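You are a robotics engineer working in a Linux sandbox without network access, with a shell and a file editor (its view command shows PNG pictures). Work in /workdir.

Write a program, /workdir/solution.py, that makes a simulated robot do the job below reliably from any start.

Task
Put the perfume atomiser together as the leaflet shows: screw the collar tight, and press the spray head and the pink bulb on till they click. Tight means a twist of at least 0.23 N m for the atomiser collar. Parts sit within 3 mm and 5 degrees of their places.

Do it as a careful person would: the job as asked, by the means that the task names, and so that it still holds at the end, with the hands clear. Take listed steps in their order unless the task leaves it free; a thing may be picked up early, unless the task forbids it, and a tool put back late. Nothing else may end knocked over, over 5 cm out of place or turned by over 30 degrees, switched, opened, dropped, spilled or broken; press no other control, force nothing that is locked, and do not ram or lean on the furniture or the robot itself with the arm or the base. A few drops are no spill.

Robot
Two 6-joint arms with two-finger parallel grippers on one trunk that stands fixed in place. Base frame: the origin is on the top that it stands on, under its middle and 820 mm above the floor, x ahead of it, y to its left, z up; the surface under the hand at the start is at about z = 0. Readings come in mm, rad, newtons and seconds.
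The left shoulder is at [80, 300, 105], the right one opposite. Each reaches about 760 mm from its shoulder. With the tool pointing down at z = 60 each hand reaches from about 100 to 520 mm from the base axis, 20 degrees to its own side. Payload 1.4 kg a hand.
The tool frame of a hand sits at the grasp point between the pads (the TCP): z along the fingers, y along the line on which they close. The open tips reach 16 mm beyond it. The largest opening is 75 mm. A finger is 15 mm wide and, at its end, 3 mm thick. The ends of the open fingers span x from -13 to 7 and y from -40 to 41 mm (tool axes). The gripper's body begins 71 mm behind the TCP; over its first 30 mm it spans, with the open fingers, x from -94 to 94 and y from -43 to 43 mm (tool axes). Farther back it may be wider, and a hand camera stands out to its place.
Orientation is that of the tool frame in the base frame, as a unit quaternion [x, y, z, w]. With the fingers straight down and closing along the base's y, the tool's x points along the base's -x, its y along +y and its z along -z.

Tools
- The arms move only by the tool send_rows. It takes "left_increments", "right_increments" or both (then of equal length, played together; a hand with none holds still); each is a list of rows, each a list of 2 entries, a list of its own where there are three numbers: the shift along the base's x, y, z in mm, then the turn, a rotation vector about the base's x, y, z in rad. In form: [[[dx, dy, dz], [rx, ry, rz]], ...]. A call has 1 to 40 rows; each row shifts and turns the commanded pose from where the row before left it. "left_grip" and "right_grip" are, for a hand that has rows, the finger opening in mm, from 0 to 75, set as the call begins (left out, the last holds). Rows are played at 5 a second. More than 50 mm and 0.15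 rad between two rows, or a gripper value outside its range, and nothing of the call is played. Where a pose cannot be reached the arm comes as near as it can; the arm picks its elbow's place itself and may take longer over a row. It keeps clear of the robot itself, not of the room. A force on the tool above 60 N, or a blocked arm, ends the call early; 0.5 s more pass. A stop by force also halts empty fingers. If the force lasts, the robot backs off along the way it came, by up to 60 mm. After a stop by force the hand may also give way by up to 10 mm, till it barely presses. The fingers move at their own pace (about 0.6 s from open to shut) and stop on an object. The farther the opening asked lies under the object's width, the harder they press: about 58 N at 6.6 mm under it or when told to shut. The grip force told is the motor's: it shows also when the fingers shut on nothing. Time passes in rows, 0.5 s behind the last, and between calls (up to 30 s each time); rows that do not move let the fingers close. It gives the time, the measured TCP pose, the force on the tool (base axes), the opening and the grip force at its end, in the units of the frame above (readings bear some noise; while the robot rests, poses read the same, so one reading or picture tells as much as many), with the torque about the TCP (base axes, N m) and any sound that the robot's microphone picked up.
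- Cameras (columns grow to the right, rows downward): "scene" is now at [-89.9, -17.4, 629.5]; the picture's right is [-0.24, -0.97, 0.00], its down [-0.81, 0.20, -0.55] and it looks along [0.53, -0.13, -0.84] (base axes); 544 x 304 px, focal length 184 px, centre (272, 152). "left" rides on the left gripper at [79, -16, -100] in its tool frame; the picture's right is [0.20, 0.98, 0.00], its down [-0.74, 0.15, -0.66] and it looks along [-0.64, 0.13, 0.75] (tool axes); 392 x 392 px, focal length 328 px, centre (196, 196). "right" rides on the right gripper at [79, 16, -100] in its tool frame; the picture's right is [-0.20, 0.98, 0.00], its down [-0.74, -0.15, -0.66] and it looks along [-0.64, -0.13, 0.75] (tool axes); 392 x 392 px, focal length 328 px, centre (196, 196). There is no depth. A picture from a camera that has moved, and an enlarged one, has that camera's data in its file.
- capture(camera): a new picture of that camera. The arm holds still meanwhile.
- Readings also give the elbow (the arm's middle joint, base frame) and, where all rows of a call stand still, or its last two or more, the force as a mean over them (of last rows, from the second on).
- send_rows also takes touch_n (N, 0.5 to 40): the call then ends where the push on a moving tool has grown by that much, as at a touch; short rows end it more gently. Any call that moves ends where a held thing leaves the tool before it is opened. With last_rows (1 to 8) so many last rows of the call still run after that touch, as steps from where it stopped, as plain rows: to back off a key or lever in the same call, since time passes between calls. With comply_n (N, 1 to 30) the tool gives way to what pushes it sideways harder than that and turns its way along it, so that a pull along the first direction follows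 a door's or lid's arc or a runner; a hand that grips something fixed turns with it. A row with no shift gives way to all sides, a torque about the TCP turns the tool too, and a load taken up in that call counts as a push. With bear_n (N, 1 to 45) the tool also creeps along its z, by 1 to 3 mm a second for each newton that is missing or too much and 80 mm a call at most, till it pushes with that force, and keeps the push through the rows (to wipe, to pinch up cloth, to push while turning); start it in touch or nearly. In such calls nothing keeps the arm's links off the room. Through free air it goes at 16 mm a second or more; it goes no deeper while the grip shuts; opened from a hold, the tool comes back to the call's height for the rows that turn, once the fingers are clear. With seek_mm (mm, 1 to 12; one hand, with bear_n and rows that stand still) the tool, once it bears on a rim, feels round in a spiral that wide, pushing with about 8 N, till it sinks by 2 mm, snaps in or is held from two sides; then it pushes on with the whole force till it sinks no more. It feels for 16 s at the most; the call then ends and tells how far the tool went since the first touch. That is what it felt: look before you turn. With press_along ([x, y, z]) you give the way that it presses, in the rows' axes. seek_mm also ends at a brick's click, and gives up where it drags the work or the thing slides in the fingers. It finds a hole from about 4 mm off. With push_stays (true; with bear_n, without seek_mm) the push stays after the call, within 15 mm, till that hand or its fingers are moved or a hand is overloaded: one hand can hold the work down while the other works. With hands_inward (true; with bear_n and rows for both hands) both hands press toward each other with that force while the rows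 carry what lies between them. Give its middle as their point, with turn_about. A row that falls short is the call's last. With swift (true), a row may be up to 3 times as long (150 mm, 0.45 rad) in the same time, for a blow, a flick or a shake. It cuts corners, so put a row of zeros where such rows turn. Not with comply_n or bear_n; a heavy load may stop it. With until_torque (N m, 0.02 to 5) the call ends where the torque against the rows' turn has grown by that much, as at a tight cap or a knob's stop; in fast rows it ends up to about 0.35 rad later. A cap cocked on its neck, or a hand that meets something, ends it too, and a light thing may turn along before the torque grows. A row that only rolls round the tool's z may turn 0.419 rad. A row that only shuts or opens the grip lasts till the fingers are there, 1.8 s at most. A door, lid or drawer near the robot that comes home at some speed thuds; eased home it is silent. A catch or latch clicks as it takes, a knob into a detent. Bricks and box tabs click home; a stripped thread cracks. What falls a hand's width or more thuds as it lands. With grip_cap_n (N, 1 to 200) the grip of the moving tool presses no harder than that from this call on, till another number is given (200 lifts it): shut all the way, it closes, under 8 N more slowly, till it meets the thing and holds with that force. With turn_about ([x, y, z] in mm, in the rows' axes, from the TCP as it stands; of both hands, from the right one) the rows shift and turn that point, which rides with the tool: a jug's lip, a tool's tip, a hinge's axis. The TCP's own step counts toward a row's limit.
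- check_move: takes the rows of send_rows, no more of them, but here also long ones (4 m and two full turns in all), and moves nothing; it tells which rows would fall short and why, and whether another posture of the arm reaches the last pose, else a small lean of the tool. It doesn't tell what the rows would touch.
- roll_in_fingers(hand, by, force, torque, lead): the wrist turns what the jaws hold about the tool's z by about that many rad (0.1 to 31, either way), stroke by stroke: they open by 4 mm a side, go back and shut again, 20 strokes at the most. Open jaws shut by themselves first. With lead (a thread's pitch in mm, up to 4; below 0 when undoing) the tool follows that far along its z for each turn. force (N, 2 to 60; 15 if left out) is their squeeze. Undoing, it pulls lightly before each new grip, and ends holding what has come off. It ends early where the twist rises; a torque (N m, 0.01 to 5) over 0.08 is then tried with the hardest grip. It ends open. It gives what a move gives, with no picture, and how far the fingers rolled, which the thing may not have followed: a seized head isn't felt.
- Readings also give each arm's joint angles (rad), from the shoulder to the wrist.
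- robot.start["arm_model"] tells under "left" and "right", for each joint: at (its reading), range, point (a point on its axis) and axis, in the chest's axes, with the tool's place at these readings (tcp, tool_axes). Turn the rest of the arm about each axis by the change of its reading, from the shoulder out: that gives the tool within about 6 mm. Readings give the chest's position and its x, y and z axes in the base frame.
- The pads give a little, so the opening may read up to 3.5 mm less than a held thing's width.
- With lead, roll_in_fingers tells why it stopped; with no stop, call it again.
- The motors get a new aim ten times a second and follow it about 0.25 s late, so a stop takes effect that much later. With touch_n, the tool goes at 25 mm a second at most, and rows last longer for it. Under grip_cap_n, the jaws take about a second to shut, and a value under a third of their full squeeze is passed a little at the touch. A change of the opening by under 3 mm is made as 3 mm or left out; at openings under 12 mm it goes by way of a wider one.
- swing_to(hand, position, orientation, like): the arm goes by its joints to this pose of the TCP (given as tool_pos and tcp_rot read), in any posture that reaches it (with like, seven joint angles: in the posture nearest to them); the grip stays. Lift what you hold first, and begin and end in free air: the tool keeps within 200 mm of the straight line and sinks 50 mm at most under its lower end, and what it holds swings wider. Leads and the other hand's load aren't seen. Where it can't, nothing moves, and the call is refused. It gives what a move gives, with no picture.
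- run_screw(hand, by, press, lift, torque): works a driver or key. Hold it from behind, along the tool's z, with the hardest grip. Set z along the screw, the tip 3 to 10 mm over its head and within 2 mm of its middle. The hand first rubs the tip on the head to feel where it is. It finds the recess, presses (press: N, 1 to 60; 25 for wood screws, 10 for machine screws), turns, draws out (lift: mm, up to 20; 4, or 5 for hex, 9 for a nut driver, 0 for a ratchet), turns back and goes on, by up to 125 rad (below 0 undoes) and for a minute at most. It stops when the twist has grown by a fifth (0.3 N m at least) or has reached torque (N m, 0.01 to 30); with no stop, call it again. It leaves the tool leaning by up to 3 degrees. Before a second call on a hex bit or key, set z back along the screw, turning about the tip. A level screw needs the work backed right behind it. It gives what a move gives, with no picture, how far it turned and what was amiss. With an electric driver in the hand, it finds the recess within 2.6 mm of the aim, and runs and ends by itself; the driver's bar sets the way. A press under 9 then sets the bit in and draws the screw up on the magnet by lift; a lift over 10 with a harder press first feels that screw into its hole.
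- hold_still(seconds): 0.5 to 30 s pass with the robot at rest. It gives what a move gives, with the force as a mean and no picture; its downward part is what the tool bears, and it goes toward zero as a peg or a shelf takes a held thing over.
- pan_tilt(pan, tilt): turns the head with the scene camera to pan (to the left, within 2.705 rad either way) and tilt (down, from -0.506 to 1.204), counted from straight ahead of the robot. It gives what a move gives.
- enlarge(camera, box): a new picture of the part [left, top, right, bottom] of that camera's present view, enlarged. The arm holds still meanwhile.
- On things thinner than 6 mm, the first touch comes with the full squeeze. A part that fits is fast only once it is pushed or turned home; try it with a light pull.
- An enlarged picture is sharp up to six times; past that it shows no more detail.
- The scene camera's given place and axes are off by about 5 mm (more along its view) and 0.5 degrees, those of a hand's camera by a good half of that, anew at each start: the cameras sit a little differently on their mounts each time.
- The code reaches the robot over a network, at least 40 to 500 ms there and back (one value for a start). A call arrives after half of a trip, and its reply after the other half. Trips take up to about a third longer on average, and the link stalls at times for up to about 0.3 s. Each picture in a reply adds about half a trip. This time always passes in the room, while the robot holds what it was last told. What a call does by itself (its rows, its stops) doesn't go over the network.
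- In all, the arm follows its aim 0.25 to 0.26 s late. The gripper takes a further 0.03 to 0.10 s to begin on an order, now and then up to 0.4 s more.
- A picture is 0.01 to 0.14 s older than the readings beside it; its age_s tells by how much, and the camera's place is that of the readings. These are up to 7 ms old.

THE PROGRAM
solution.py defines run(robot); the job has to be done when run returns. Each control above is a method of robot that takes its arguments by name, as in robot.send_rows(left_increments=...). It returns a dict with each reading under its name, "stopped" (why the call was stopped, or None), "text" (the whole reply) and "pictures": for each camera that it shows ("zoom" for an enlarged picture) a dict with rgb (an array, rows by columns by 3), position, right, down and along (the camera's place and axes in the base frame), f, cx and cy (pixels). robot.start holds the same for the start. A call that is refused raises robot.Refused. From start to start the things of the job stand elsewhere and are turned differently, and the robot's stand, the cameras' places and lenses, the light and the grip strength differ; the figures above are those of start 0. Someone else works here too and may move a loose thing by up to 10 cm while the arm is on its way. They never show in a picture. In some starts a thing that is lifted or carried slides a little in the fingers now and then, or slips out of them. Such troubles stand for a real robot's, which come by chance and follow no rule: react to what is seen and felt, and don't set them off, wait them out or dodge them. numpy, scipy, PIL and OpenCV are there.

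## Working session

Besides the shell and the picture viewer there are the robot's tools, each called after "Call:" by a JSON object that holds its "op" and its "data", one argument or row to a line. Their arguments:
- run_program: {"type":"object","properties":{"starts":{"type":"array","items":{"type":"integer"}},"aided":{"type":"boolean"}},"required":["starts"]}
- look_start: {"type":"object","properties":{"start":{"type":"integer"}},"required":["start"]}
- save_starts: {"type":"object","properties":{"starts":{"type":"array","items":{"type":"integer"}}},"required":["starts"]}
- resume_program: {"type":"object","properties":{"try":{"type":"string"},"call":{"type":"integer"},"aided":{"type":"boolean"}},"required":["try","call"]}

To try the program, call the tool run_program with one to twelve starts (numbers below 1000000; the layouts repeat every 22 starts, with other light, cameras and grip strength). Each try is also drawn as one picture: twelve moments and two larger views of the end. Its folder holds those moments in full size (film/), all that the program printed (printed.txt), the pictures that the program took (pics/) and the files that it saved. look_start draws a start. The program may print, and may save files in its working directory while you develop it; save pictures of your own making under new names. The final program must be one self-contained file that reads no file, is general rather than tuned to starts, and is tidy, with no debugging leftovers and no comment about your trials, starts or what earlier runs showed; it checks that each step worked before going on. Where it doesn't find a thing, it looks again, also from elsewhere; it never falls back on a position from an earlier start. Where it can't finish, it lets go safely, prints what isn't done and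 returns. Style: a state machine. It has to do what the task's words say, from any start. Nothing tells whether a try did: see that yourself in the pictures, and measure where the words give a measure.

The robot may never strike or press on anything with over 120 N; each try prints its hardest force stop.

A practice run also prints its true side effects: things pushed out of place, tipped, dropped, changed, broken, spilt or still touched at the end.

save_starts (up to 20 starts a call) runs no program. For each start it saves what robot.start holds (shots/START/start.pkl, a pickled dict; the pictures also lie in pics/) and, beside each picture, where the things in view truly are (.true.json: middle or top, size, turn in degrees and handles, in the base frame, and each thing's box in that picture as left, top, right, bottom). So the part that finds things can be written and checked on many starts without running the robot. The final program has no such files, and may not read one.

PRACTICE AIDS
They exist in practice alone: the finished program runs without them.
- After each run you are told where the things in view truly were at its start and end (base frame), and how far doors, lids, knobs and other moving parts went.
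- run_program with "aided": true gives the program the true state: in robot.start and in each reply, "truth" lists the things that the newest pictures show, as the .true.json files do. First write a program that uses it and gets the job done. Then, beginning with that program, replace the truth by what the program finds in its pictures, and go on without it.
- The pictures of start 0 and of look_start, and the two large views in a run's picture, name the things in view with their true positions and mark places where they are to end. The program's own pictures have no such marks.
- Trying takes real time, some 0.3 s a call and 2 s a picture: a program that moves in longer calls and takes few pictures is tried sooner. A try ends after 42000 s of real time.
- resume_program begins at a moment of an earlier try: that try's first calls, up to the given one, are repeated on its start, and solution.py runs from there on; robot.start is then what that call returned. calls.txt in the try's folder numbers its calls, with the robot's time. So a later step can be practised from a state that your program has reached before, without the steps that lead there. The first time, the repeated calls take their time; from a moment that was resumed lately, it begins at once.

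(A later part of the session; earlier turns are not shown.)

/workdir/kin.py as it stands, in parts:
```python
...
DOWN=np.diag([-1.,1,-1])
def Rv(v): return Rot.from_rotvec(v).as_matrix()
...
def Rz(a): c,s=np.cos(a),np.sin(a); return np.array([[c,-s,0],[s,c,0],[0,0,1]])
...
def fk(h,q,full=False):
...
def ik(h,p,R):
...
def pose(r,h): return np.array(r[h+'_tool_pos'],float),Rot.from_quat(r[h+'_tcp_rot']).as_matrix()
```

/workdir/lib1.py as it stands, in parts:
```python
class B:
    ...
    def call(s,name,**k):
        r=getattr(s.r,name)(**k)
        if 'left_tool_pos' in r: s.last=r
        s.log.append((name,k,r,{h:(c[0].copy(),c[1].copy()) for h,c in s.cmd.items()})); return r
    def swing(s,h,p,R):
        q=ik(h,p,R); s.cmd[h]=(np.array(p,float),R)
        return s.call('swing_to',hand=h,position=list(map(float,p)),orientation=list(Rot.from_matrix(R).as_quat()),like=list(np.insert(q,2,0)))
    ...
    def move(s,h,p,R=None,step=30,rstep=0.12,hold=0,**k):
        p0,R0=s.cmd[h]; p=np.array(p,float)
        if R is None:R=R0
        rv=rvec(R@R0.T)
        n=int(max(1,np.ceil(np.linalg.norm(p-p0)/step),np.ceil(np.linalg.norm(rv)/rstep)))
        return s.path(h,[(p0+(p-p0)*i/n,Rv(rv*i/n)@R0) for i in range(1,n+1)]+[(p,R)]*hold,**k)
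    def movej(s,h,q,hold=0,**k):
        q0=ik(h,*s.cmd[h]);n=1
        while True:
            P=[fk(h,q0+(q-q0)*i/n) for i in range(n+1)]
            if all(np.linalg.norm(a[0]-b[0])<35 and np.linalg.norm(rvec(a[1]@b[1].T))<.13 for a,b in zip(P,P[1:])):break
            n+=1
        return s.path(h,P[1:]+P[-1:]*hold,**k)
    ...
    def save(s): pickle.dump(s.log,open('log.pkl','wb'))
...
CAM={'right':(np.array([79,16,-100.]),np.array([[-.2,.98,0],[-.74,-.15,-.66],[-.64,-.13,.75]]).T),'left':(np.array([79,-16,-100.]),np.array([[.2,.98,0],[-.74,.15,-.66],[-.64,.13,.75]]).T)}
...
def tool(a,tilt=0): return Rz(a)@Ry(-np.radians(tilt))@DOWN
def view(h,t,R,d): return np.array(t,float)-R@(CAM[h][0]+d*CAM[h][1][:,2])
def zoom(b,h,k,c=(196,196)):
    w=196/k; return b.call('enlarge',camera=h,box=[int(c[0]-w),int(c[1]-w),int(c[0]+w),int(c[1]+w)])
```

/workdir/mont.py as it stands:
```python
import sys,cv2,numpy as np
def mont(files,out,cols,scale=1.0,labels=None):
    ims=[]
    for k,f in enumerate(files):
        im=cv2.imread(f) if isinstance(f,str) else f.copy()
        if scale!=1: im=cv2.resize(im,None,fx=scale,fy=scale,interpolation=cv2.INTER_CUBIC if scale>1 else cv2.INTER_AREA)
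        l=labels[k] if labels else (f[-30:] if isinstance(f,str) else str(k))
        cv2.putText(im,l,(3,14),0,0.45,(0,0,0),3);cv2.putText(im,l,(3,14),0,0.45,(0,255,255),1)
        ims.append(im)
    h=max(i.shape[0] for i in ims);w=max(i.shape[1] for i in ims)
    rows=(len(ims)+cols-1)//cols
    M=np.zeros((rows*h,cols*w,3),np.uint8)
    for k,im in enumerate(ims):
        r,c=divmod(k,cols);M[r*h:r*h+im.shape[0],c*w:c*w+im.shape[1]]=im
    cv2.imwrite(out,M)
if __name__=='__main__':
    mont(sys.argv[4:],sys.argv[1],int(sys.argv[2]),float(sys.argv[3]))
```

View /workdir/v/a.png

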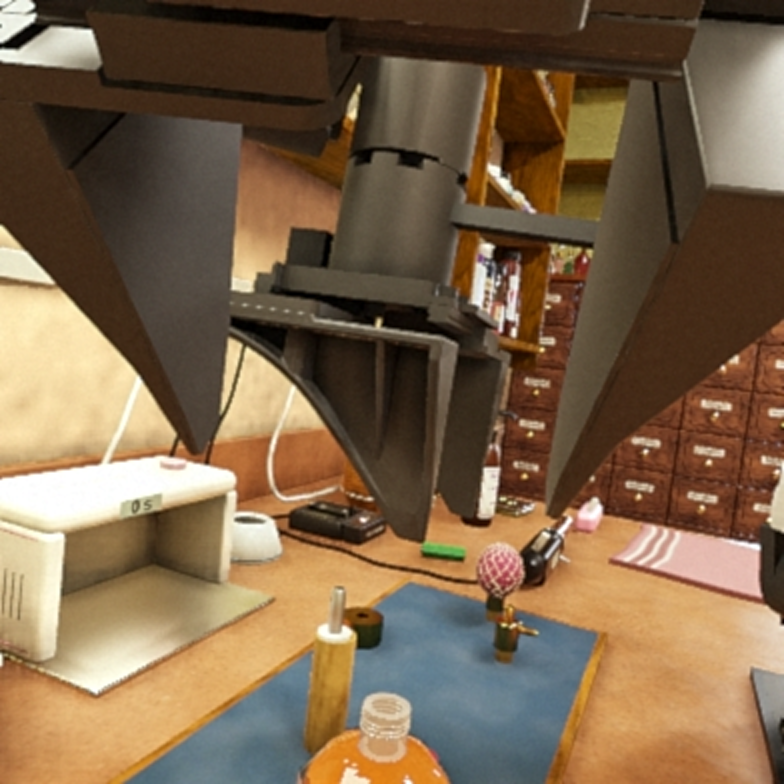

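```bash
cd /workdir; python3 - <<'E'
import cv2,pickle,numpy as np
from kin import *
np.set_printoptions(precision=1,suppress=True,linewidth=170)
L=pickle.load(open('runs/007_start1/log.pkl','rb'))
for n,k,r,c in L:
    if n in('send_rows','swing_to'):
        extra=[l for l in r['text'].split('\n') if not l.startswith(('left_','right_','chest','t:')) and 'joints allow' not in l]
        print(r['t'],c['right'][0],pose(r,'right')[0]-c['right'][0],r['right_ft_force'],r['stopped'] or '',extra or '')
E
```

```text
1.3 [ 300. -300.  160.] [-4.5  2.9  2.8] [0.9, 0.4, 1.9]  
2.2 [ 300. -300.  145.] [-3.3  1.9  0.8] [2.7, 0.9, 1.2]  
4.5 [225.3 -89.5 145. ] [-5.3 -5.4 -6.2] [-2.5, -2.6, -2.3]  
5.8 [225.3 -89.5  72.5] [-4.9 -5.1  4.1] [1.1, -0.9, 1.9]  
7.3 [225.3 -89.5 145. ] [ 4.3  4.2 -0.9] [-0.6, -0.7, -2.0]  
9.0 [234.9 -78.  145. ] [ 1.9  2.8 -2. ] [-3.1, -2.3, -3.3]  
10.1 [234.9 -78.   97.5] [-2.5 -4.3  8.2] [-0.2, 0.5, 1.7]  
11.5 [234.9 -78.  145. ] [3.  2.7 0.4] [-3.1, -2.7, -1.7]  
13.2 [ 295.7 -141.1  145. ] [-4.9 -0.7 -0.3] [1.8, 1.6, 2.7]  
14.4 [ 295.7 -141.1   82.3] [-5.3 -2.   1.8] [0.0, 1.0, 2.3]  
16.0 [ 295.7 -141.1  145. ] [ 3.3  3.2 -8. ] [-0.2, -1.0, -1.9]  
17.7 [ 303.6 -136.   145. ] [ 1.6  1.8 -2.6] [-3.9, -2.8, -2.7]  
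18.8 [ 303.6 -136.    99.5] [-4.6 -2.8  6.2] [0.0, 0.6, 1.9]  
20.1 [ 303.6 -136.   145. ] [ 2.1  2.9 -0.2] [-3.5, -2.8, -2.1]  
22.0 [ 246.6 -142.5  145. ] [-2.5 -0.7  1.3] [0.5, 0.0, 2.6]  
23.7 [ 246.6 -142.5   20.5] [-4.3 -2.  -0.4] [-0.4, -0.6, 1.9]  
25.7 [ 246.6 -142.5  145. ] [ 4.4  4.1 -2.9] [-0.3, -0.2, -2.0]  
27.4 [ 252.9 -137.5  145. ] [ 2.   1.1 -1.5] [-3.6, -1.6, -2.5]  
28.9 [ 252.9 -137.5   35.8] [-3.8 -2.7  5.9] [-0.9, -1.3, 5.0]  
30.6 [ 252.9 -137.5  145. ] [ 5.3  4.  -6.7] [-0.4, 0.8, -0.6]  
32.5 [ 338.9 -251.   145. ] [-3.2 -1.8 -0.4] [2.1, 1.4, 1.9]  
34.2 [ 338.9 -251.    18.5] [-6.7 -2.4  0.6] [0.0, 0.0, 1.4]  
36.2 [ 338.9 -251.   145. ] [ 6.9  0.1 -5.2] [-0.5, 0.3, -2.0]  
37.9 [ 346.9 -249.7  145. ] [ 3.2  1.  -2.5] [-5.4, -0.2, -2.6]  
39.4 [ 346.9 -249.7   33.8] [-3.6 -0.6  6.8] [0.5, -0.3, 2.3]  
41.1 [ 346.9 -249.7  145. ] [ 5.   1.1 -7.5] [-0.2, 0.1, -1.9]  
43.6 [ 244.  -263.5  145. ] [6.1 3.9 2.9] [1.8, -0.7, 1.5]  
45.1 [ 244.  -263.5   34.5] [-5.7 -2.1  3. ] [0.2, -1.8, 2.0]  
46.9 [ 244.  -263.5  145. ] [ 8.3  2.2 -1.4] [-2.0, -0.5, -2.5]  
48.5 [ 250.2 -268.7  145. ] [ 2.  -2.4 -4.1] [-2.5, 0.4, -2.4]  
50.0 [ 250.2 -268.7   49.8] [-2.4 -0.8  2.1] [-0.3, 0.2, 1.0]  
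51.8 [ 250.2 -268.7  145. ] [ 6.2 -0.6 -4.2] [0.0, 0.1, -1.3]  
53.7 [ 259.  -341.1  145. ] [-2.3  0.5  0.6] [1.1, 0.5, 2.3]  
55.2 [ 259.  -341.1   47.1] [ 2.8  1.  29.3] [3.4, -0.5, 2.6]  ["right hand out of reach, approached as far as the arm can: row 4 (row 4: the arm would meet the robot's body; short by 25.0 mm and 0.0 rad)"]
57.0 [ 259.  -341.1  145. ] [ 5.4  1.7 24.7] [-1.1, -0.2, -2.4]  
58.6 [ 269.5 -343.7  145. ] [ 2.7  2.9 23.4] [-1.8, 1.8, -1.5]  
59.9 [ 269.5 -343.7   66.2] [-5.5  4.6 29.8] [1.8, 0.4, 0.9]  
61.9 [ 250. -250.  150.] [ 3.5  1.3 22.7] [-0.8, -0.9, -2.3]  
63.8 [ 280. -100.  130.] [-4.  -1.9 27. ] [-2.8, -2.7, -3.2]  
65.3 [ 280. -100.  130.] [-3.8 -1.1 27.3] [-4.3, -3.1, -2.5]  
```

```bash
cd /workdir
cat kin.py lib1.py > solution.py; cat >> solution.py <<'E'
def run(robot):
    b=B(robot);h='right'
    T={t['name']:t for t in robot.start['truth']}
    b.swing(h,np.array([300,-280,200.]),tool(0,20))
    b.call('capture',camera=h)
    b.move(h,b.cmd[h][0],right_grip=0,hold=3)
    rng=np.random.default_rng(int(abs(robot.start['pictures']['scene']['position'][0])*10))
    t=T['atomiser parts board'];c=np.array(t['centre']);c[2]=0
    views=[]
    while len(views)<22:
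        q=rng.uniform([-.8,-.6,.5,.3,.8,-1.9],[1.4,1.,2.4,1.48,2.35,1.9])
        p,R=fk(h,q);cp=p+R@CAM[h][0];al=R@CAM[h][1][:,2]
        if not(125<p[2]<330 and cp[2]>200 and al[2]<-.55 and 170<p[0]<420 and 130<cp[0]<440 and R[2,2]<-.75 and p[1]<80):continue
        al=R@CAM[h][1]@[0,-.15,1]
        hit=cp-al*cp[2]/al[2]
        if np.linalg.norm(hit-c)>70: continue
        views.append(q)
    for q in views:
        try: b.swing(h,*fk(h,q))
        except robot.Refused as e: continue
        b.call('hold_still',seconds=.5)
        b.call('capture',camera=h)
    b.save()
E
```

```text
(no output)
```

Call:
{"op": "run_program", "data": {
  "starts": [1,2,14],
  "aided": true
}}

```text
start 1: the program ran to its end; ended at 69 s after 69 calls; force stops 0; side effects: none; picture: runs/008_start1/film.png
truly, at the start (base frame, mm): cut glass flacon middle [269.0, -51.0, 39.0], turned -136.0 degrees; atomiser collar middle [374.0, -251.0, 10.0], turned -177.0 degrees; atomiser bulb middle [300.0, -358.0, 38.0], turned -90.0 degrees; hair dryer switch middle [365.0, 291.0, 40.0], turned to -0.0 degrees (shut 0.0, open 50.0); hot roller middle [372.0, 348.0, 22.0], turned 90.0 degrees; hair dryer middle [348.0, 258.0, 28.0], turned -90.0 degrees; roller heater lid middle [537.0, 244.0, 94.0], turned to -0.0 degrees (shut 0.0, open 95.0); nail lamp button middle [561.0, -246.0, 101.0], slid to -0.0 (shut 0.0, open 3.0); roller heater switch middle [468.0, 169.0, 21.0], turned to -0.0 degrees (shut 0.0, open 50.0); atomiser parts board middle [306.0, -210.0, 27.0], turned -90.0 degrees; roller heater middle [538.0, 244.0, 27.0], turned -90.0 degrees; cleaner start button middle [445.0, 439.0, 17.0], slid to -0.0 (shut 0.0, open 3.0); nail lamp middle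 [541.0, -191.0, 45.0], turned -90.0 degrees; curling wand cord middle [557.0, -417.0, 41.0]; toothbrush charger middle [567.0, -371.0, 9.0], turned -90.0 degrees; hair dryer cord middle [584.0, 391.0, 48.0]
truly, at the end (base frame, mm): cut glass flacon middle [269.0, -51.0, 39.0], turned -136.0 degrees; dip tube middle [332.0, -125.0, 46.0], turned -90.0 degrees; sealing ring middle [277.0, -125.0, 12.0], turned -90.0 degrees; atomiser collar middle [374.0, -251.0, 10.0], turned -177.0 degrees; atomiser bulb middle [300.0, -358.0, 38.0], turned -90.0 degrees; hair dryer switch middle [365.0, 291.0, 40.0], turned to -0.0 degrees (shut 0.0, open 50.0); hot roller middle [372.0, 348.0, 22.0], turned 90.0 degrees; hair dryer middle [348.0, 258.0, 28.0], turned -90.0 degrees; roller heater lid middle [537.0, 244.0, 94.0], turned to -0.0 degrees (shut 0.0, open 95.0); roller heater switch middle [468.0, 169.0, 21.0], turned to -0.0 degrees (shut 0.0, open 50.0); roller heater middle [538.0, 244.0, 27.0], turned -90.0 degrees; atomiser parts board middle [306.0, -210.0, 27.0], turned -90.0 degrees; cleaner start button middle [445.0, 439.0, 17.0], slid to -0.0 (shut 0.0, open 3.0); hair dryer cord middle [584.0, 391.0, 48.0]; ultrasonic cleaner lid middle [517.0, 489.0, 92.0], turned to -0.0 degrees (shut 0.0, open 100.0); ultrasonic cleaner middle [512.0, 489.0, 40.0], turned -90.0 degrees
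truly, parts that move: hair dryer switch turns from 0 (shut) to 50 (open) degrees: -0 at the start, -0 to -0 on the way, -0 at the end; roller heater lid turns from 0 (shut) to 95 (open) degrees: -0 at the start, -0 to -0 on the way, -0 at the end; nail lamp button slides from 0 (shut) to 3 (open) mm: -0 at the start, -0 to -0 on the way, -0 at the end; roller heater switch turns from 0 (shut) to 50 (open) degrees: -0 at the start, -0 to -0 on the way, -0 at the end; cleaner start button slides from 0 (shut) to 3 (open) mm: -0 at the start, -0 to -0 on the way, -0 at the end; ultrasonic cleaner lid turns from 0 (shut) to 100 (open) degrees: -0 at the start, -0 to -0 on the way, -0 at the end

start 2: the program ran to its end; ended at 67 s after 69 calls; force stops 0; side effects: none; picture: runs/008_start2/film.png
truly, at the start (base frame, mm): cut glass flacon middle [343.0, -34.0, 43.0], turned 150.0 degrees; atomiser collar middle [254.0, -235.0, 12.0], turned 2.0 degrees; atomiser bulb middle [351.0, -366.0, 41.0], turned -80.0 degrees; roller heater lid middle [459.0, 280.0, 95.0], turned to -0.0 degrees (shut 0.0, open 95.0); roller heater middle [459.0, 280.0, 29.0], turned -80.0 degrees; roller heater switch middle [403.0, 194.0, 22.0], turned to -0.0 degrees (shut 0.0, open 50.0); atomiser parts board middle [331.0, -214.0, 30.0], turned -80.0 degrees; hot roller middle [279.0, 356.0, 24.0], turned 100.0 degrees; hair dryer cord middle [482.0, 432.0, 49.0]; hair dryer middle [270.0, 263.0, 30.0], turned -80.0 degrees; roller heater cord middle [562.0, 373.0, 76.0]; curling wand cord middle [585.0, -370.0, 43.0]; toothbrush charger middle [588.0, -322.0, 11.0], turned -80.0 degrees; rechargeable cell middle [443.0, -480.0, 2.0], turned -60.0 degrees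; ultrasonic cleaner lid middle [399.0, 518.0, 93.0], turned to -0.0 degrees (shut 0.0, open 100.0); roller heater plug middle [579.0, 366.0, 254.0], turned -80.0 degrees
truly, at the end (base frame, mm): cut glass flacon middle [343.0, -34.0, 43.0], turned 150.0 degrees; dip tube middle [341.0, -122.0, 50.0], turned -80.0 degrees; sealing ring middle [285.0, -132.0, 15.0], turned -80.0 degrees; atomiser collar middle [254.0, -235.0, 12.0], turned 2.0 degrees; spray head middle [305.0, -302.0, 29.0], turned -80.0 degrees; atomiser bulb middle [351.0, -366.0, 41.0], turned -80.0 degrees; roller heater lid middle [459.0, 280.0, 95.0], turned to -0.0 degrees (shut 0.0, open 95.0); roller heater middle [459.0, 280.0, 29.0], turned -80.0 degrees; roller heater switch middle [403.0, 194.0, 22.0], turned to -0.0 degrees (shut 0.0, open 50.0); hot roller middle [279.0, 356.0, 24.0], turned 100.0 degrees; hair dryer cord middle [482.0, 432.0, 49.0]; hair dryer middle [270.0, 263.0, 30.0], turned -80.0 degrees; roller heater cord middle [562.0, 373.0, 76.0]; ultrasonic cleaner lid middle [399.0, 518.0, 93.0], turned to -0.0 degrees (shut 0.0, open 100.0); roller heater plug middle [579.0, 366.0, 254.0], turned -80.0 degrees; atomiser parts board middle [331.0, -214.0, 30.0], turned -80.0 degrees
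truly, parts that move: roller heater lid turns from 0 (shut) to 95 (open) degrees: -0 at the start, -0 to -0 on the way, -0 at the end; roller heater switch turns from 0 (shut) to 50 (open) degrees: -0 at the start, -0 to -0 on the way, -0 at the end; ultrasonic cleaner lid turns from 0 (shut) to 100 (open) degrees: -0 at the start, -0 to -0 on the way, -0 at the end; curling wand switch turns from 0 (shut) to 50 (open) degrees: -0 at the start, -0 to -0 on the way, -0 at the end

start 14: the program ran to its end; ended at 63 s after 69 calls; force stops 0; side effects: none; picture: runs/008_start14/film.png
truly, at the start (base frame, mm): cut glass flacon middle [383.0, -100.0, 36.0], turned 161.0 degrees; atomiser collar middle [370.0, -187.0, 9.0], turned -75.0 degrees; spray head middle [313.0, -203.0, 24.0], turned -75.0 degrees; atomiser bulb middle [360.0, -256.0, 35.0], turned -75.0 degrees; roller heater switch middle [422.0, 275.0, 21.0], turned to -0.0 degrees (shut 0.0, open 50.0); roller heater lid middle [477.0, 362.0, 94.0], turned to -0.0 degrees (shut 0.0, open 95.0); roller heater middle [478.0, 362.0, 27.0], turned -80.0 degrees; rechargeable cell middle [467.0, -398.0, 1.0], turned -60.0 degrees; hair dryer middle [288.0, 343.0, 28.0], turned -80.0 degrees; wax heat dial middle [421.0, 123.0, 32.0], turned to 0.0 degrees (shut 0.0, open 140.0); wax warmer middle [508.0, 138.0, 30.0], turned -80.0 degrees; curling wand middle [386.0, -513.0, 11.0], turned -80.0 degrees; atomiser parts board middle [328.0, -121.0, 25.0], turned -75.0 degrees; curling wand cord middle [609.0, -287.0, 41.0]; wax warmer cord middle [622.0, 231.0, 76.0]; sprung minus contact middle [591.0, -385.0, 16.0], slid to -0.0 (shut 0.0, open 4.0)
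truly, at the end (base frame, mm): cut glass flacon middle [383.0, -100.0, 36.0], turned 161.0 degrees; dip tube middle [329.0, -38.0, 43.0], turned -75.0 degrees; atomiser collar middle [370.0, -187.0, 9.0], turned -75.0 degrees; spray head middle [313.0, -203.0, 24.0], turned -75.0 degrees; atomiser bulb middle [360.0, -256.0, 35.0], turned -75.0 degrees; roller heater switch middle [422.0, 275.0, 21.0], turned to -0.0 degrees (shut 0.0, open 50.0); roller heater lid middle [477.0, 362.0, 94.0], turned to -0.0 degrees (shut 0.0, open 95.0); roller heater middle [478.0, 362.0, 27.0], turned -80.0 degrees; atomiser parts board middle [328.0, -121.0, 25.0], turned -75.0 degrees; hair dryer middle [288.0, 343.0, 28.0], turned -80.0 degrees; wax heat dial middle [421.0, 123.0, 32.0], turned to 0.0 degrees (shut 0.0, open 140.0); wax warmer middle [508.0, 138.0, 30.0], turned -80.0 degrees; wax warmer cord middle [622.0, 231.0, 76.0]; roller heater cord middle [580.0, 456.0, 74.0]; hair dryer cord middle [499.0, 514.0, 48.0]; wax warmer plug middle [637.0, 223.0, 252.0], turned -80.0 degrees
truly, parts that move: roller heater switch turns from 0 (shut) to 50 (open) degrees: -0 at the start, -0 to -0 on the way, -0 at the end; roller heater lid turns from 0 (shut) to 95 (open) degrees: -0 at the start, -0 to -0 on the way, -0 at the end; wax heat dial turns from 0 (shut) to 140 (open) degrees: 0 at the start, 0 to 0 on the way, 0 at the end; sprung minus contact slides from 0 (shut) to 4 (open) mm: -0 at the start, -0 to -0 on the way, -0 at the end; curling wand switch turns from 0 (shut) to 50 (open) degrees: -0 at the start, -0 to -0 on the way, -0 at the end; nail lamp button slides from 0 (shut) to 3 (open) mm: -0 at the start, -0 to -0 on the way, -0 at the end; hair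 dryer switch turns from 0 (shut) to 50 (open) degrees: -0 at the start, -0 to -0 on the way, -0 at the end
```

```bash
cd /workdir; ls runs
```

```text
002_start1
004_start10
005_start10
006_start0
006_start1
007_start1
008_start1
008_start14
008_start2
```

```bash
cd /workdir; python3 mont.py v/a.png 6 0.65 $(ls runs/008_start1/pics/*right.png | head -7 | tail -6) $(ls runs/008_start2/pics/*right.png | head -8 | tail -6) $(ls runs/008_start14/pics/*right.png | head -8 | tail -6)
```

```text
(no output)
```

View /workdir/v/a.png

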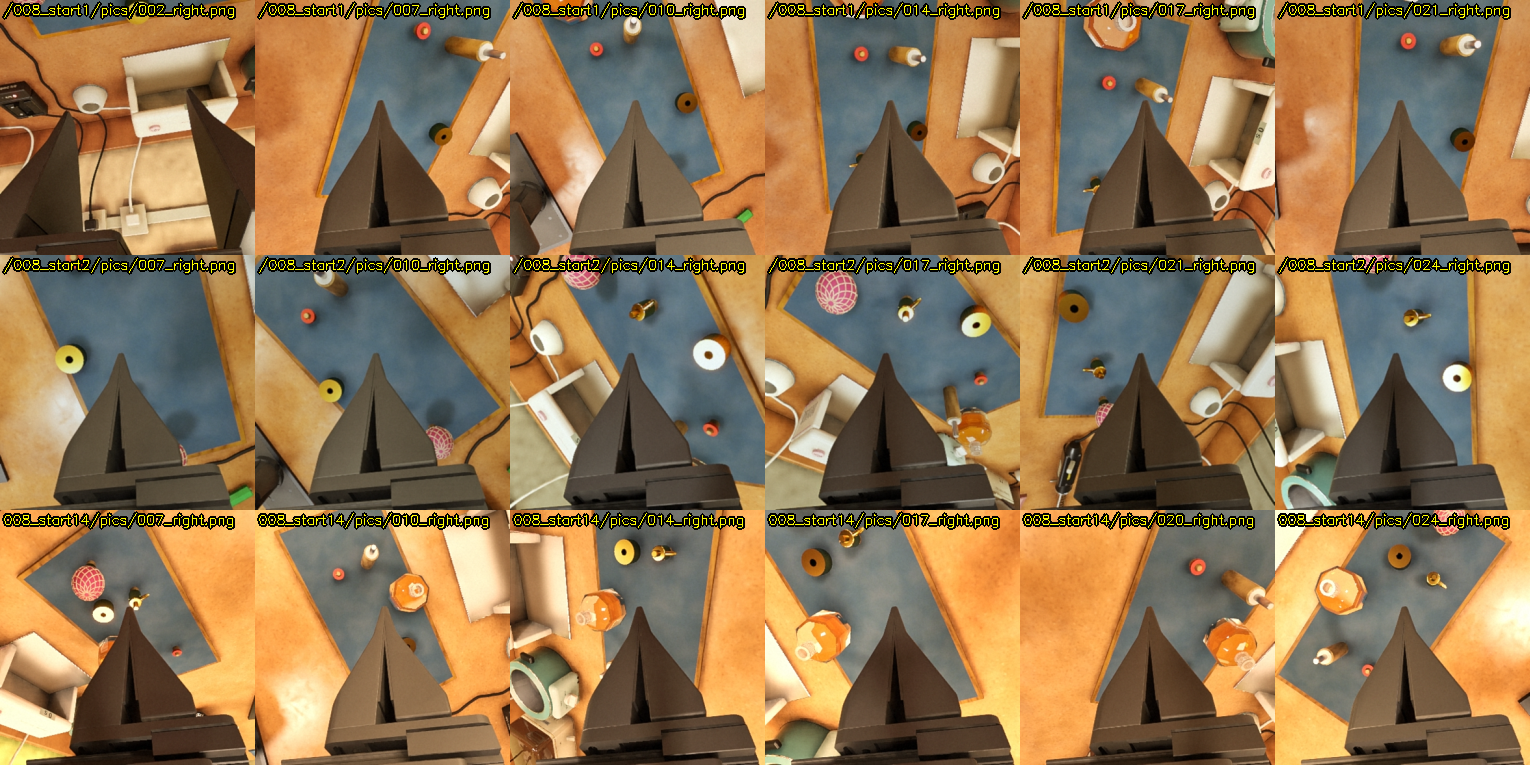

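```bash
cd /workdir; cat > study.py <<'E'
import cv2,pickle,sys,numpy as np
from kin import *
from scipy.optimize import least_squares
np.set_printoptions(precision=2,suppress=True,linewidth=170)
def sample(im,pts):
    p=(np.asarray(pts,np.float32)-.5); sh=p.shape[:-1]; p=p.reshape(-1,sh[-1],2) if len(sh)>1 else p[None]
    o=cv2.remap(im,p[...,0],p[...,1],cv2.INTER_LINEAR,borderMode=cv2.BORDER_REPLICATE)
    return o.reshape(sh+im.shape[2:])
def mat_lines(rgb):
    im=cv2.GaussianBlur(rgb.astype(np.float32),(0,0),.8)
    blue=(im[...,2]-im[...,0])/(im[...,2]+im[...,0]+10)
    m=((blue>.03)&(im[...,2]>.75*im[...,1])).astype(np.uint8)
    m=cv2.morphologyEx(m,cv2.MORPH_OPEN,np.ones((3,3)))
    cs,_=cv2.findContours(m,cv2.RETR_EXTERNAL,cv2.CHAIN_APPROX_NONE)
    cs=[c[:,0] for c in cs if cv2.contourArea(c)>500]
    if not cs: return []
    P=np.vstack(cs)+.5
    P=P[(P.min(1)>4)&(P.max(1)<388)]
    g=cv2.GaussianBlur(m.astype(np.float32),(0,0),2.5)
    N=-np.c_[sample(cv2.Sobel(g,-1,1,0),P),sample(cv2.Sobel(g,-1,0,1),P)];N/=np.linalg.norm(N,axis=1)[:,None]+1e-9
    ok=sample(blue,P+3.5*N)<-.3
    P,N=P[ok],N[ok]
    ts=np.arange(-3,4.6,.25);pr=sample(im[...,0]-im[...,2],P[:,None]+ts[None,:,None]*N[:,None])
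    d=np.clip(np.diff(pr,axis=1),0,None)**3;P=P+N*((d*(ts[1:]-.125)).sum(1)/(d.sum(1)+1e-9))[:,None]
    out=[]
    while len(P)>30:
        best=None
        for i in range(0,len(P),5):
            s=(abs((P-P[i])@N[i])<2.5)&(N@N[i]>.9)
            if s.sum()<15: continue
            for tol in (1.5,.8):
                c=P[s].mean(0);n=np.linalg.svd(P[s]-c,full_matrices=False)[2][1];n*=np.sign(n@N[i])
                s=(abs((P-c)@n)<tol)&(N@n>.9)
                if s.sum()<5:break
            if best is None or s.sum()>best[0].sum(): best=s,c,n
        if best is None or best[0].sum()<35: break
        s,c,n=best;c=P[s].mean(0);t=np.array([-n[1],n[0]]);u=(P[s]-c)@t
        out.append((c+t*np.percentile(u,8),c+t*np.percentile(u,92),n,s.sum()));P,N=P[~s],N[~s]
    return out
def ring_px(rgb):
    im=rgb.astype(np.float32);r,g,b=im[...,0],im[...,1],im[...,2]
    m=((r>1.9*g)&(r>1.9*b)&(r>90)&(abs(g-b)<.13*r)).astype(np.uint8)
    n,l,st,c=cv2.connectedComponentsWithStats(m)
    return [st[i,:2]+st[i,2:4]/2 for i in range(1,n) if 60<st[i,4]<900 and st[i,:2].min()>1 and (st[i,:2]+st[i,2:4]).max()<391]
def load(run):
    L=pickle.load(open(f'runs/{run}/log.pkl','rb'));V=[];T={}
    for n,k,r,c in L:
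        for t in r.get('truth',[]):T[t['name']]=t
        if 'right_tool_pos' in r: last=r
        if n=='capture':
            p=r['pictures']['right'];V.append(dict(pic=p,q=ik('right',*pose(last,'right')),last=last,lines=mat_lines(p['rgb']),ring=ring_px(p['rgb']),cmd=ik('right',*c['right'])))
    return V[1:],T
def campose(p): return np.array(p['position'],float),np.c_[p['right'],p['down'],p['along']]
if __name__=='__main__':
    D={r:load(r) for r in sys.argv[1:]}
    pickle.dump(D,open('cal.pkl','wb'))
    for r,(V,T) in D.items():
        print(r,[len(v['lines']) for v in V],[len(v['ring']) for v in V])
        M=[]
        for v in V:
            p,R=pose(v['last'],'right');c,C=campose(v['pic']);M.append(np.r_[R.T@(c-p),(R.T@C).ravel()*1000])
        print(np.mean(M,0),np.std(M,0))
E
python3 study.py 008_start1 008_start2 008_start14
```

```text
008_start1 [4, 3, 2, 5, 2, 5, 3, 5, 3, 3, 3, 2, 5, 2, 3, 3, 3, 2, 2, 2, 3, 6] [1, 1, 1, 1, 1, 2, 3, 1, 1, 0, 1, 1, 1, 0, 1, 1, 3, 0, 0, 1, 1, 1]
[  78.79   15.86  -99.25 -202.03 -738.37 -643.41  979.38 -152.16 -132.89    0.21 -656.99  753.9 ] [0.17 0.23 0.15 0.77 0.79 0.93 0.16 0.63 0.84 0.76 0.9  0.77]
008_start2 [3, 3, 3, 5, 3, 2, 4, 3, 2, 5, 2, 6, 2, 3, 4, 2, 4, 3, 4, 5, 3, 4] [0, 0, 0, 0, 0, 0, 0, 0, 0, 0, 0, 0, 0, 0, 0, 0, 0, 0, 0, 0, 0, 1]
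[  78.75   15.93  -99.3  -202.68 -738.7  -642.83  979.23 -152.93 -133.01   -0.05 -656.46  754.37] [0.12 0.16 0.2  0.69 0.79 0.88 0.15 0.92 0.76 1.03 0.84 0.7 ]
008_start14 [0, 0, 0, 0, 0, 0, 0, 0, 0, 0, 0, 0, 0, 0, 0, 0, 0, 0, 0, 0, 0, 0] [1, 0, 0, 0, 1, 0, 3, 0, 1, 0, 0, 1, 5, 1, 0, 1, 1, 0, 1, 1, 0, 0]
[  78.79   15.97  -99.25 -202.13 -738.55 -643.19  979.36 -152.15 -133.07    0.42 -656.82  754.07] [0.14 0.22 0.18 0.77 0.69 0.66 0.16 0.89 0.94 1.09 0.7  0.6 ]
```

```bash
cd /workdir; python3 - <<'E'
import cv2,pickle,numpy as np
from mont import mont
np.set_printoptions(precision=2,suppress=True,linewidth=170)
ims=[]
for i in range(40):
    s=pickle.load(open(f'shots/{i}/start.pkl','rb'))
    im=cv2.GaussianBlur(s['pictures']['right']['rgb'].astype(np.float32),(0,0),2)
    ims.append(s['pictures']['right']['rgb'][...,::-1].copy())
    L=np.log(im+3);x=L[...,2]-L[...,0];y=L[...,1]-L[...,0]
    top=(x+y)[:150];th=np.percentile(top,97);m=top>th
    print(i,'mat',im[:150][m].mean(0).round(),np.array([x[:150][m].mean(),y[:150][m].mean()]),'finger',im[300,70].round(),np.array([x[300,70],y[300,70]]),np.array([x[270,330],y[270,330]])) if i%2==0 or x[:150][m].mean()<.2 else 0
mont(ims,'v/a.png',10,.4,[str(i) for i in range(40)])
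E
```

```text
0 mat [66. 82. 89.] [0.29 0.22] finger [47. 34. 23.] [-0.67 -0.31] [-0.57 -0.3 ]
2 mat [ 68.  89. 102.] [0.39 0.26] finger [46. 35. 22.] [-0.65 -0.23] [-0.69 -0.29]
4 mat [65. 81. 84.] [0.25 0.22] finger [39. 29. 18.] [-0.69 -0.28] [-1.02 -0.49]
6 mat [69. 91. 76.] [0.12 0.23] finger [42. 29. 20.] [-0.66 -0.33] [-0.75 -0.43]
8 mat [77. 80. 79.] [0.02 0.03] finger [38. 22. 11.] [-1.07 -0.49] [-0.92 -0.46]
9 mat [69. 93. 84.] [0.17 0.25] finger [33. 22. 14.] [-0.78 -0.39] [-0.96 -0.53]
10 mat [ 87. 105. 120.] [0.32 0.19] finger [54. 35. 25.] [-0.73 -0.39] [-0.79 -0.48]
11 mat [ 86. 118.  90.] [0.04 0.27] finger [42. 28. 20.] [-0.67 -0.35] [-0.83 -0.46]
12 mat [226. 223. 224.] [-0.01 -0.01] finger [57. 46. 36.] [-0.45 -0.22] [-0.65 -0.3 ]
13 mat [78. 98. 93.] [0.16 0.2 ] finger [51. 33. 22.] [-0.76 -0.41] [-0.97 -0.55]
14 mat [102. 109. 105.] [0.02 0.06] finger [60. 40. 23.] [-0.88 -0.38] [-1.11 -0.51]
15 mat [ 85. 139.  91.] [0.06 0.44] finger [55. 41. 25.] [-0.74 -0.27] [-0.95 -0.4 ]
16 mat [62. 84. 87.] [0.32 0.29] finger [42. 35. 23.] [-0.56 -0.17] [-0.5  -0.15]
17 mat [231. 210. 202.] [-0.13 -0.09] finger [42. 30. 21.] [-0.64 -0.31] [-0.56 -0.29]
18 mat [ 71.  92. 104.] [0.38 0.26] finger [47. 37. 30.] [-0.41 -0.22] [-0.65 -0.35]
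20 mat [ 74.  89. 103.] [0.32 0.17] finger [49. 35. 28.] [-0.52 -0.31] [-0.6  -0.39]
21 mat [254. 254. 251.] [-0.01 -0.  ] finger [53. 38. 25.] [-0.69 -0.32] [-0.97 -0.47]
22 mat [56. 73. 85.] [0.4  0.26] finger [45. 34. 23.] [-0.6  -0.27] [-0.54 -0.27]
24 mat [59. 83. 94.] [0.45 0.32] finger [42. 34. 23.] [-0.53 -0.18] [-0.56 -0.26]
26 mat [ 83.  99. 108.] [0.25 0.18] finger [47. 34. 23.] [-0.67 -0.29] [-0.94 -0.48]
28 mat [65. 77. 86.] [0.27 0.16] finger [41. 30. 23.] [-0.53 -0.3 ] [-0.73 -0.48]
30 mat [ 78. 103. 104.] [0.28 0.27] finger [46. 35. 20.] [-0.76 -0.26] [-0.73 -0.31]
31 mat [65. 96. 79.] [0.19 0.33] finger [33. 24. 16.] [-0.61 -0.29] [-0.81 -0.41]
32 mat [ 97. 123. 146.] [0.4  0.23] finger [52. 39. 29.] [-0.56 -0.27] [-0.66 -0.38]
33 mat [ 93. 166.  97.] [0.03 0.53] finger [53. 35. 24.] [-0.73 -0.38] [-0.99 -0.53]
34 mat [214. 199. 200.] [-0.07 -0.07] finger [50. 36. 28.] [-0.51 -0.29] [-0.72 -0.38]
36 mat [ 84. 102. 121.] [0.36 0.2 ] finger [45. 34. 27.] [-0.48 -0.26] [-0.67 -0.41]
37 mat [ 84. 132.  98.] [0.13 0.4 ] finger [57. 42. 31.] [-0.57 -0.29] [-0.83 -0.42]
38 mat [ 85.  92. 103.] [0.19 0.07] finger [55. 38. 22.] [-0.85 -0.36] [-0.75 -0.34]
39 mat [254. 251. 248.] [-0.02 -0.01] finger [65. 50. 39.] [-0.48 -0.25] [-0.52 -0.24]
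```

View /workdir/v/a.png

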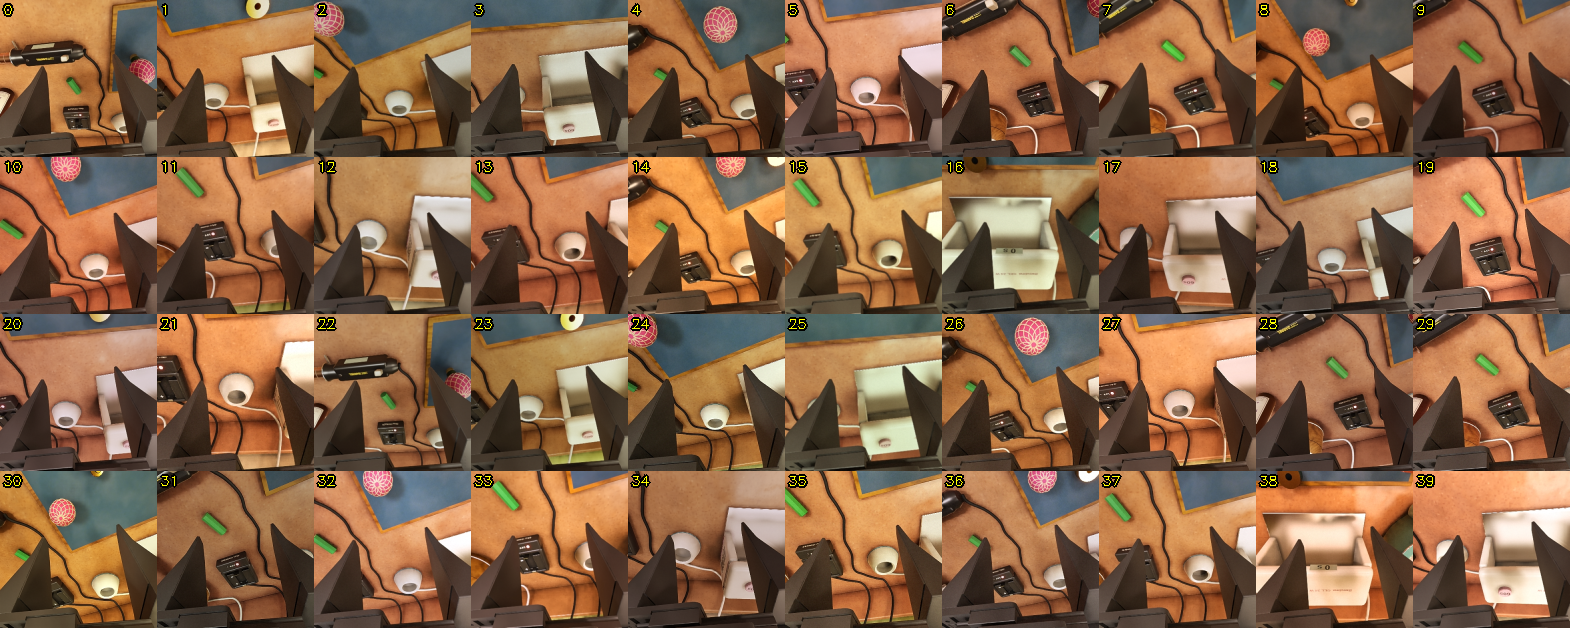

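```bash
cd /workdir; python3 - <<'E'
s=open('study.py').read()
s=s.replace('''def mat_lines(rgb):
    im=cv2.GaussianBlur(rgb.astype(np.float32),(0,0),.8)
''','''def balance(rgb):
    im=cv2.GaussianBlur(rgb.astype(np.float32),(0,0),2)+3
    x=np.log(im[...,1]*im[...,2]/im[...,0]**2);ok=(im[...,0]<150)&(im[...,1]>45)&(im[...,2]>.8*im[...,1])
    th=np.percentile(np.where(ok,x,-2),95)
    c=np.median(im[ok&(x>th-.2)],0)
    return rgb.astype(np.float32)*(np.array([68,92,108])/c).astype(np.float32)
def mat_lines(rgb):
    im=cv2.GaussianBlur(balance(rgb),(0,0),.8)
''').replace("blue>.03","blue>.12").replace("P+3.5*N)<-.3","P+3.5*N)<-.2").replace("im=rgb.astype(np.float32);r,g,b","im=balance(rgb);r,g,b").replace("(r>1.9*g)&(r>1.9*b)&(r>90)&(abs(g-b)<.13*r)","(r>1.9*g)&(r>1.6*b)&(r>80)&(abs(g-b)<.13*r)")
open('study.py','w').write(s)
E
python3 study.py 008_start1 008_start2 008_start14 | grep start
cat > study2.py <<'E'
from study import *
D=pickle.load(open('cal.pkl','rb'))
c0=np.array([78.78,15.92,-99.27]);C0=Rot.from_matrix(np.array([[-202.3,-738.5,-643.1],[979.3,-152.4,-133.0],[.2,-656.8,754.1]])/1e3).as_matrix()
def grav(q):
    p,R,P,A=fk('right',q,True)
    coms=[((P[1]+P[2])/2,1.3,1),((P[2]+P[3])/2,1.0,2),(P[3],.45,3),(P[4],.4,4),(p+R@[-40,0,-90],.8,5)]
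    return np.array([sum(A[j]@np.cross(c-P[j],[0,0,-9.81e-3*m]) for c,m,k in coms if k>=j) for j in range(6)])
def sides(bp,s):
    a,b=186*s,91*s;K=np.array([[a,b,0],[-a,b,0],[-a,-b,0],[a,-b,0]])@Rz(bp[3]).T+bp[:3]
    return K
def line_res(c,C,K,v,j,l):
    n=C.T@np.cross(K[j]-c,K[(j+1)%4]-c);n/=np.hypot(n[0],n[1])
    return [n@[e[0]-196,e[1]-196,v['pic']['f']] for e in l[:2]]
def proj(c,C,X,f): x=C.T@(X-c);return x[:2]/x[2]*f+196
for r,(V,T) in D.items():
    t=T['atomiser parts board'];s0=t['size'][0]/380;bp0=np.r_[t['centre'][:2],t['foot_top_z'][0]+8*s0,np.radians(t['yaw'])]
    K=sides(bp0,s0);ring0=np.array([-85,-30,13])
    for v in V:
        c,C=campose(v['pic']);v['g']=grav(v['q']);v['as']=[]
        for l in v['lines']:
            e=[np.abs(line_res(c,C,K,v,j,l)) for j in range(4)];j=int(np.argmin([x.max() for x in e]))
            if e[j].max()<45 and np.linalg.norm(l[0]-l[1])>35: v['as'].append((j,l))
        pr=proj(c,C,bp0[:3]+Rz(bp0[3])@ring0*s0,328.2);v['rp']=[x for x in v['ring'] if np.linalg.norm(x-pr)<45][:1]
    for mode in ('off','off+sag','off+sag+play','all+rand'):
        def cam(x,v,i):
            dq=x[:6]*1e-3
            if 'sag' in mode or 'all' in mode: dq=dq+x[17:23]*1e-3*v['g']
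            if 'play' in mode or 'all' in mode: dq=dq+x[23:29]*1e-3*np.tanh(v['g']/.05)+x[29:35]*1e-3*np.tanh((v['cmd']-v['q'])/.005)
            if 'rand' in mode: dq=dq+x[35+6*i:41+6*i]*1e-3
            p,R=fk('right',v['q']+dq);return p+R@(c0+x[6:9]),R@C0@Rv(x[9:12]*1e-3)
        def res(x,raw=False):
            bp=bp0+x[12:16]*[1,1,1,.01];s=s0+x[16]*.01;K=sides(bp,s);o=[]
            for i,v in enumerate(V):
                c,C=cam(x,v,i)
                for j,l in v['as']:o+=line_res(c,C,K,v,j,l)
                for u in v['rp']:o+=list((proj(c,C,bp[:3]+Rz(bp[3])@ring0*s,328.2)-u)*.3)
            if raw: return np.array(o)
            return np.r_[np.array(o)/.5,x[:6]/40,x[6:9]/2.5,x[9:12]/5,x[12:16]/.5,x[16]/.5,x[17:23]/30,x[23:35]/15,x[35:]/5]
        x=least_squares(res,np.zeros(35+(6*len(V) if 'rand' in mode else 0)),loss='soft_l1',max_nfev=25).x
        e=res(x,True);print(r,mode,'px med/90',np.percentile(abs(e),[50,90]),'off',x[:6].round(0),'cam',x[6:12].round(1),'s',x[16].round(2))
        if mode!='off':print('     sag',x[17:23].round(1),'play',x[23:29].round(1),'dir',x[29:35].round(1), x[35:].reshape(-1,6).std(0).round(1) if 'rand' in mode else '')
print(np.array([v['g'] for v in V]).mean(0),np.array([v['g'] for v in V]).std(0))
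E
time python3 study2.py
```

```text
008_start1 [4, 3, 2, 6, 2, 5, 3, 5, 3, 3, 3, 2, 5, 2, 3, 4, 4, 2, 2, 2, 3, 8] [1, 1, 1, 1, 1, 2, 0, 1, 0, 0, 1, 1, 1, 0, 1, 1, 0, 0, 0, 0, 1, 1]
008_start2 [3, 3, 3, 5, 3, 2, 4, 3, 2, 5, 2, 6, 3, 3, 4, 2, 6, 4, 4, 6, 3, 4] [0, 0, 0, 0, 0, 0, 0, 0, 0, 0, 0, 0, 0, 0, 0, 0, 0, 0, 0, 0, 0, 1]
008_start14 [7, 4, 3, 3, 3, 5, 5, 3, 4, 4, 5, 3, 3, 3, 4, 3, 4, 5, 2, 2, 3, 2] [0, 0, 0, 0, 0, 0, 0, 0, 1, 0, 0, 1, 0, 0, 0, 0, 1, 0, 0, 0, 0, 0]
008_start1 off px med/90 [0.46 2.2 ] off [-26.  -8.  11. -81. -48. -36.] cam [-0.1  0.5 -2.2  1.4  2.5  1.1] s -2.87
008_start1 off+sag px med/90 [0.34 2.21] off [-16. -51.  -1. -82. -49. -40.] cam [-2.1  1.3  0.2  0.4 -0.7 -2.3] s -4.77
     sag [ 0.   5.   7.5  7.  23.5 10. ] play [0. 0. 0. 0. 0. 0.] dir [0. 0. 0. 0. 0. 0.] 
008_start1 off+sag+play px med/90 [0.42 1.33] off [-17. -24.  15. -82. -49. -31.] cam [-2.1  1.7  0.6  0.6  0.3 -3.8] s -5.21
     sag [-0.   4.   1.6  7.1 25.6  0.5] play [ -0.  -16.   10.7   1.3   2.7   6.1] dir [-1.9  1.6  0.1 -1.4  4.4 -2.7] 
008_start1 all+rand px med/90 [0.15 0.52] off [-12. -20.  -2. -61. -42. -26.] cam [ 1.6  2.2 -1.3  3.5  4.3 -4.7] s -2.16
     sag [0.  4.6 1.3 3.5 7.  0.8] play [  0.  -15.7  -1.4   2.9   4.9  13. ] dir [-2.9  1.8  1.7 -2.1 -1.1 -2.6] [2.8 2.5 1.4 3.  2.2 7.6]
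008_start2 off px med/90 [0.74 2.55] off [ 11. -34.  22. -14.  31.  53.] cam [ 2.4  4.8 -3.3  0.6 -1.  -1.5] s -1.61
008_start2 off+sag px med/90 [0.62 1.97] off [ 10. -37.  64. -28.  32.  51.] cam [ 2.1  4.7 -5.  -1.8 -0.6 -1.2] s -1.88
     sag [ -0.    0.5  -5.3   7.4 -18.6  19.2] play [0. 0. 0. 0. 0. 0.] dir [0. 0. 0. 0. 0. 0.] 
008_start2 off+sag+play px med/90 [0.39 1.79] off [  8. -36.  79. -34.  32.  53.] cam [ 2.7  4.5 -7.8 -1.4  1.7  0.8] s -1.38
     sag [  0.    1.1  -7.8  10.4 -43.6  -0.1] play [ 0.  -3.9  5.3 -0.7  6.1 -0.8] dir [-2.4 -3.4 -0.4  0.4  1.5 -2.9] 
008_start2 all+rand px med/90 [0.11 0.84] off [  4. -26.   2. -15.  30.  39.] cam [ 4.1  5.6 -7.1  0.1 -3.  -0.6] s -0.46
     sag [  0.    3.2   3.9   6.1 -12.    0.3] play [  0.  -17.2   1.   -0.8  -1.4   3.4] dir [-3.  -1.7 -0.8  0.  -0.  -1.9] [ 2.5 10.5  1.6  4.6  2.9  3.6]
008_start14 off px med/90 [0.85 2.33] off [-3. -5.  8. 20.  4. 21.] cam [  2.8  -1.4 -10.7   5.3   0.4   1.8] s -1.04
008_start14 off+sag px med/90 [0.88 2.4 ] off [-13.  25.   6.  16.   4.  17.] cam [ 4.9 -1.2 -8.8  2.3  0.4  1.6] s -0.01
     sag [ 0.  -2.7 -2.5  4.8 -6.3  9.8] play [0. 0. 0. 0. 0. 0.] dir [0. 0. 0. 0. 0. 0.] 
008_start14 off+sag+play px med/90 [0.67 2.2 ] off [-12.   9.  22.   7.   5.  19.] cam [ 3.9 -1.  -9.2  4.1  0.3  1.5] s -0.1
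     sag [ 0.  -1.4 -4.2 -0.1  8.  -1. ] play [ 0.   1.3  2.8  4.  -4.3 -3.9] dir [-2.4 -2.7 -1.1  0.3  0.4 -2.4] 
008_start14 all+rand px med/90 [0.15 1.25] off [-0.  6. -6. 21. 13. 24.] cam [ 3.5 -1.2 -6.4  2.1  0.5  1.8] s -0.28
     sag [ 0.   0.  -1.3  1.7 -0.6  0.1] play [-0.   0.9 -0.9  4.8 -1.2  0.6] dir [-4.2 -0.8 -0.6  1.5  0.  -1.7] [1.6 4.  3.2 2.8 3.6 2.9]
[ 0.    4.41  5.51  0.27  0.05 -0.  ] [0.   1.33 0.25 0.26 0.23 0.01]
real	0m48.181s
user	0m54.059s
sys	0m0.094s
```

```bash
cd /workdir
cat kin.py lib1.py > solution.py; cat >> solution.py <<'E'
def run(robot):
    b=B(robot);h='right'
    p=np.array([270,-190,120.]);R=Rz(.3)@DOWN
    b.swing(h,p,R)
    q0=ik(h,p,R);sg=np.array([1,1,1,-1,1,1]);o=[]
    for d in list(np.arange(-40,10,10))+list(np.arange(10,50,1.5))+[20]+list(np.arange(18,-10,-1.5)):
        r=b.movej(h,q0+sg*d*1e-3);o.append(np.r_[d,(ik(h,*pose(r,h))-q0)*1e3*sg])
    np.save('steps.npy',o)
    b.move(h,[262,-200,40],Rz(0)@DOWN)
    for g in (75,50,25,0):
        b.move(h,b.cmd[h][0],right_grip=g)
        b.call('capture',camera=h)
        w={75:(100,175,290,150),50:(130,172,255,152),25:(160,168,220,156),0:(190,165,190,165)}[g]
        zoom(b,h,5,w[:2]);zoom(b,h,5,w[2:])
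    b.move(h,[262,-200,60],right_grip=40)
    R=tool(-1.3,35)
    b.swing('left',view('left',[262,-200,75],R,330),R)
    zoom(b,'left',3)
    b.save()
E
```

```text
(no output)
```

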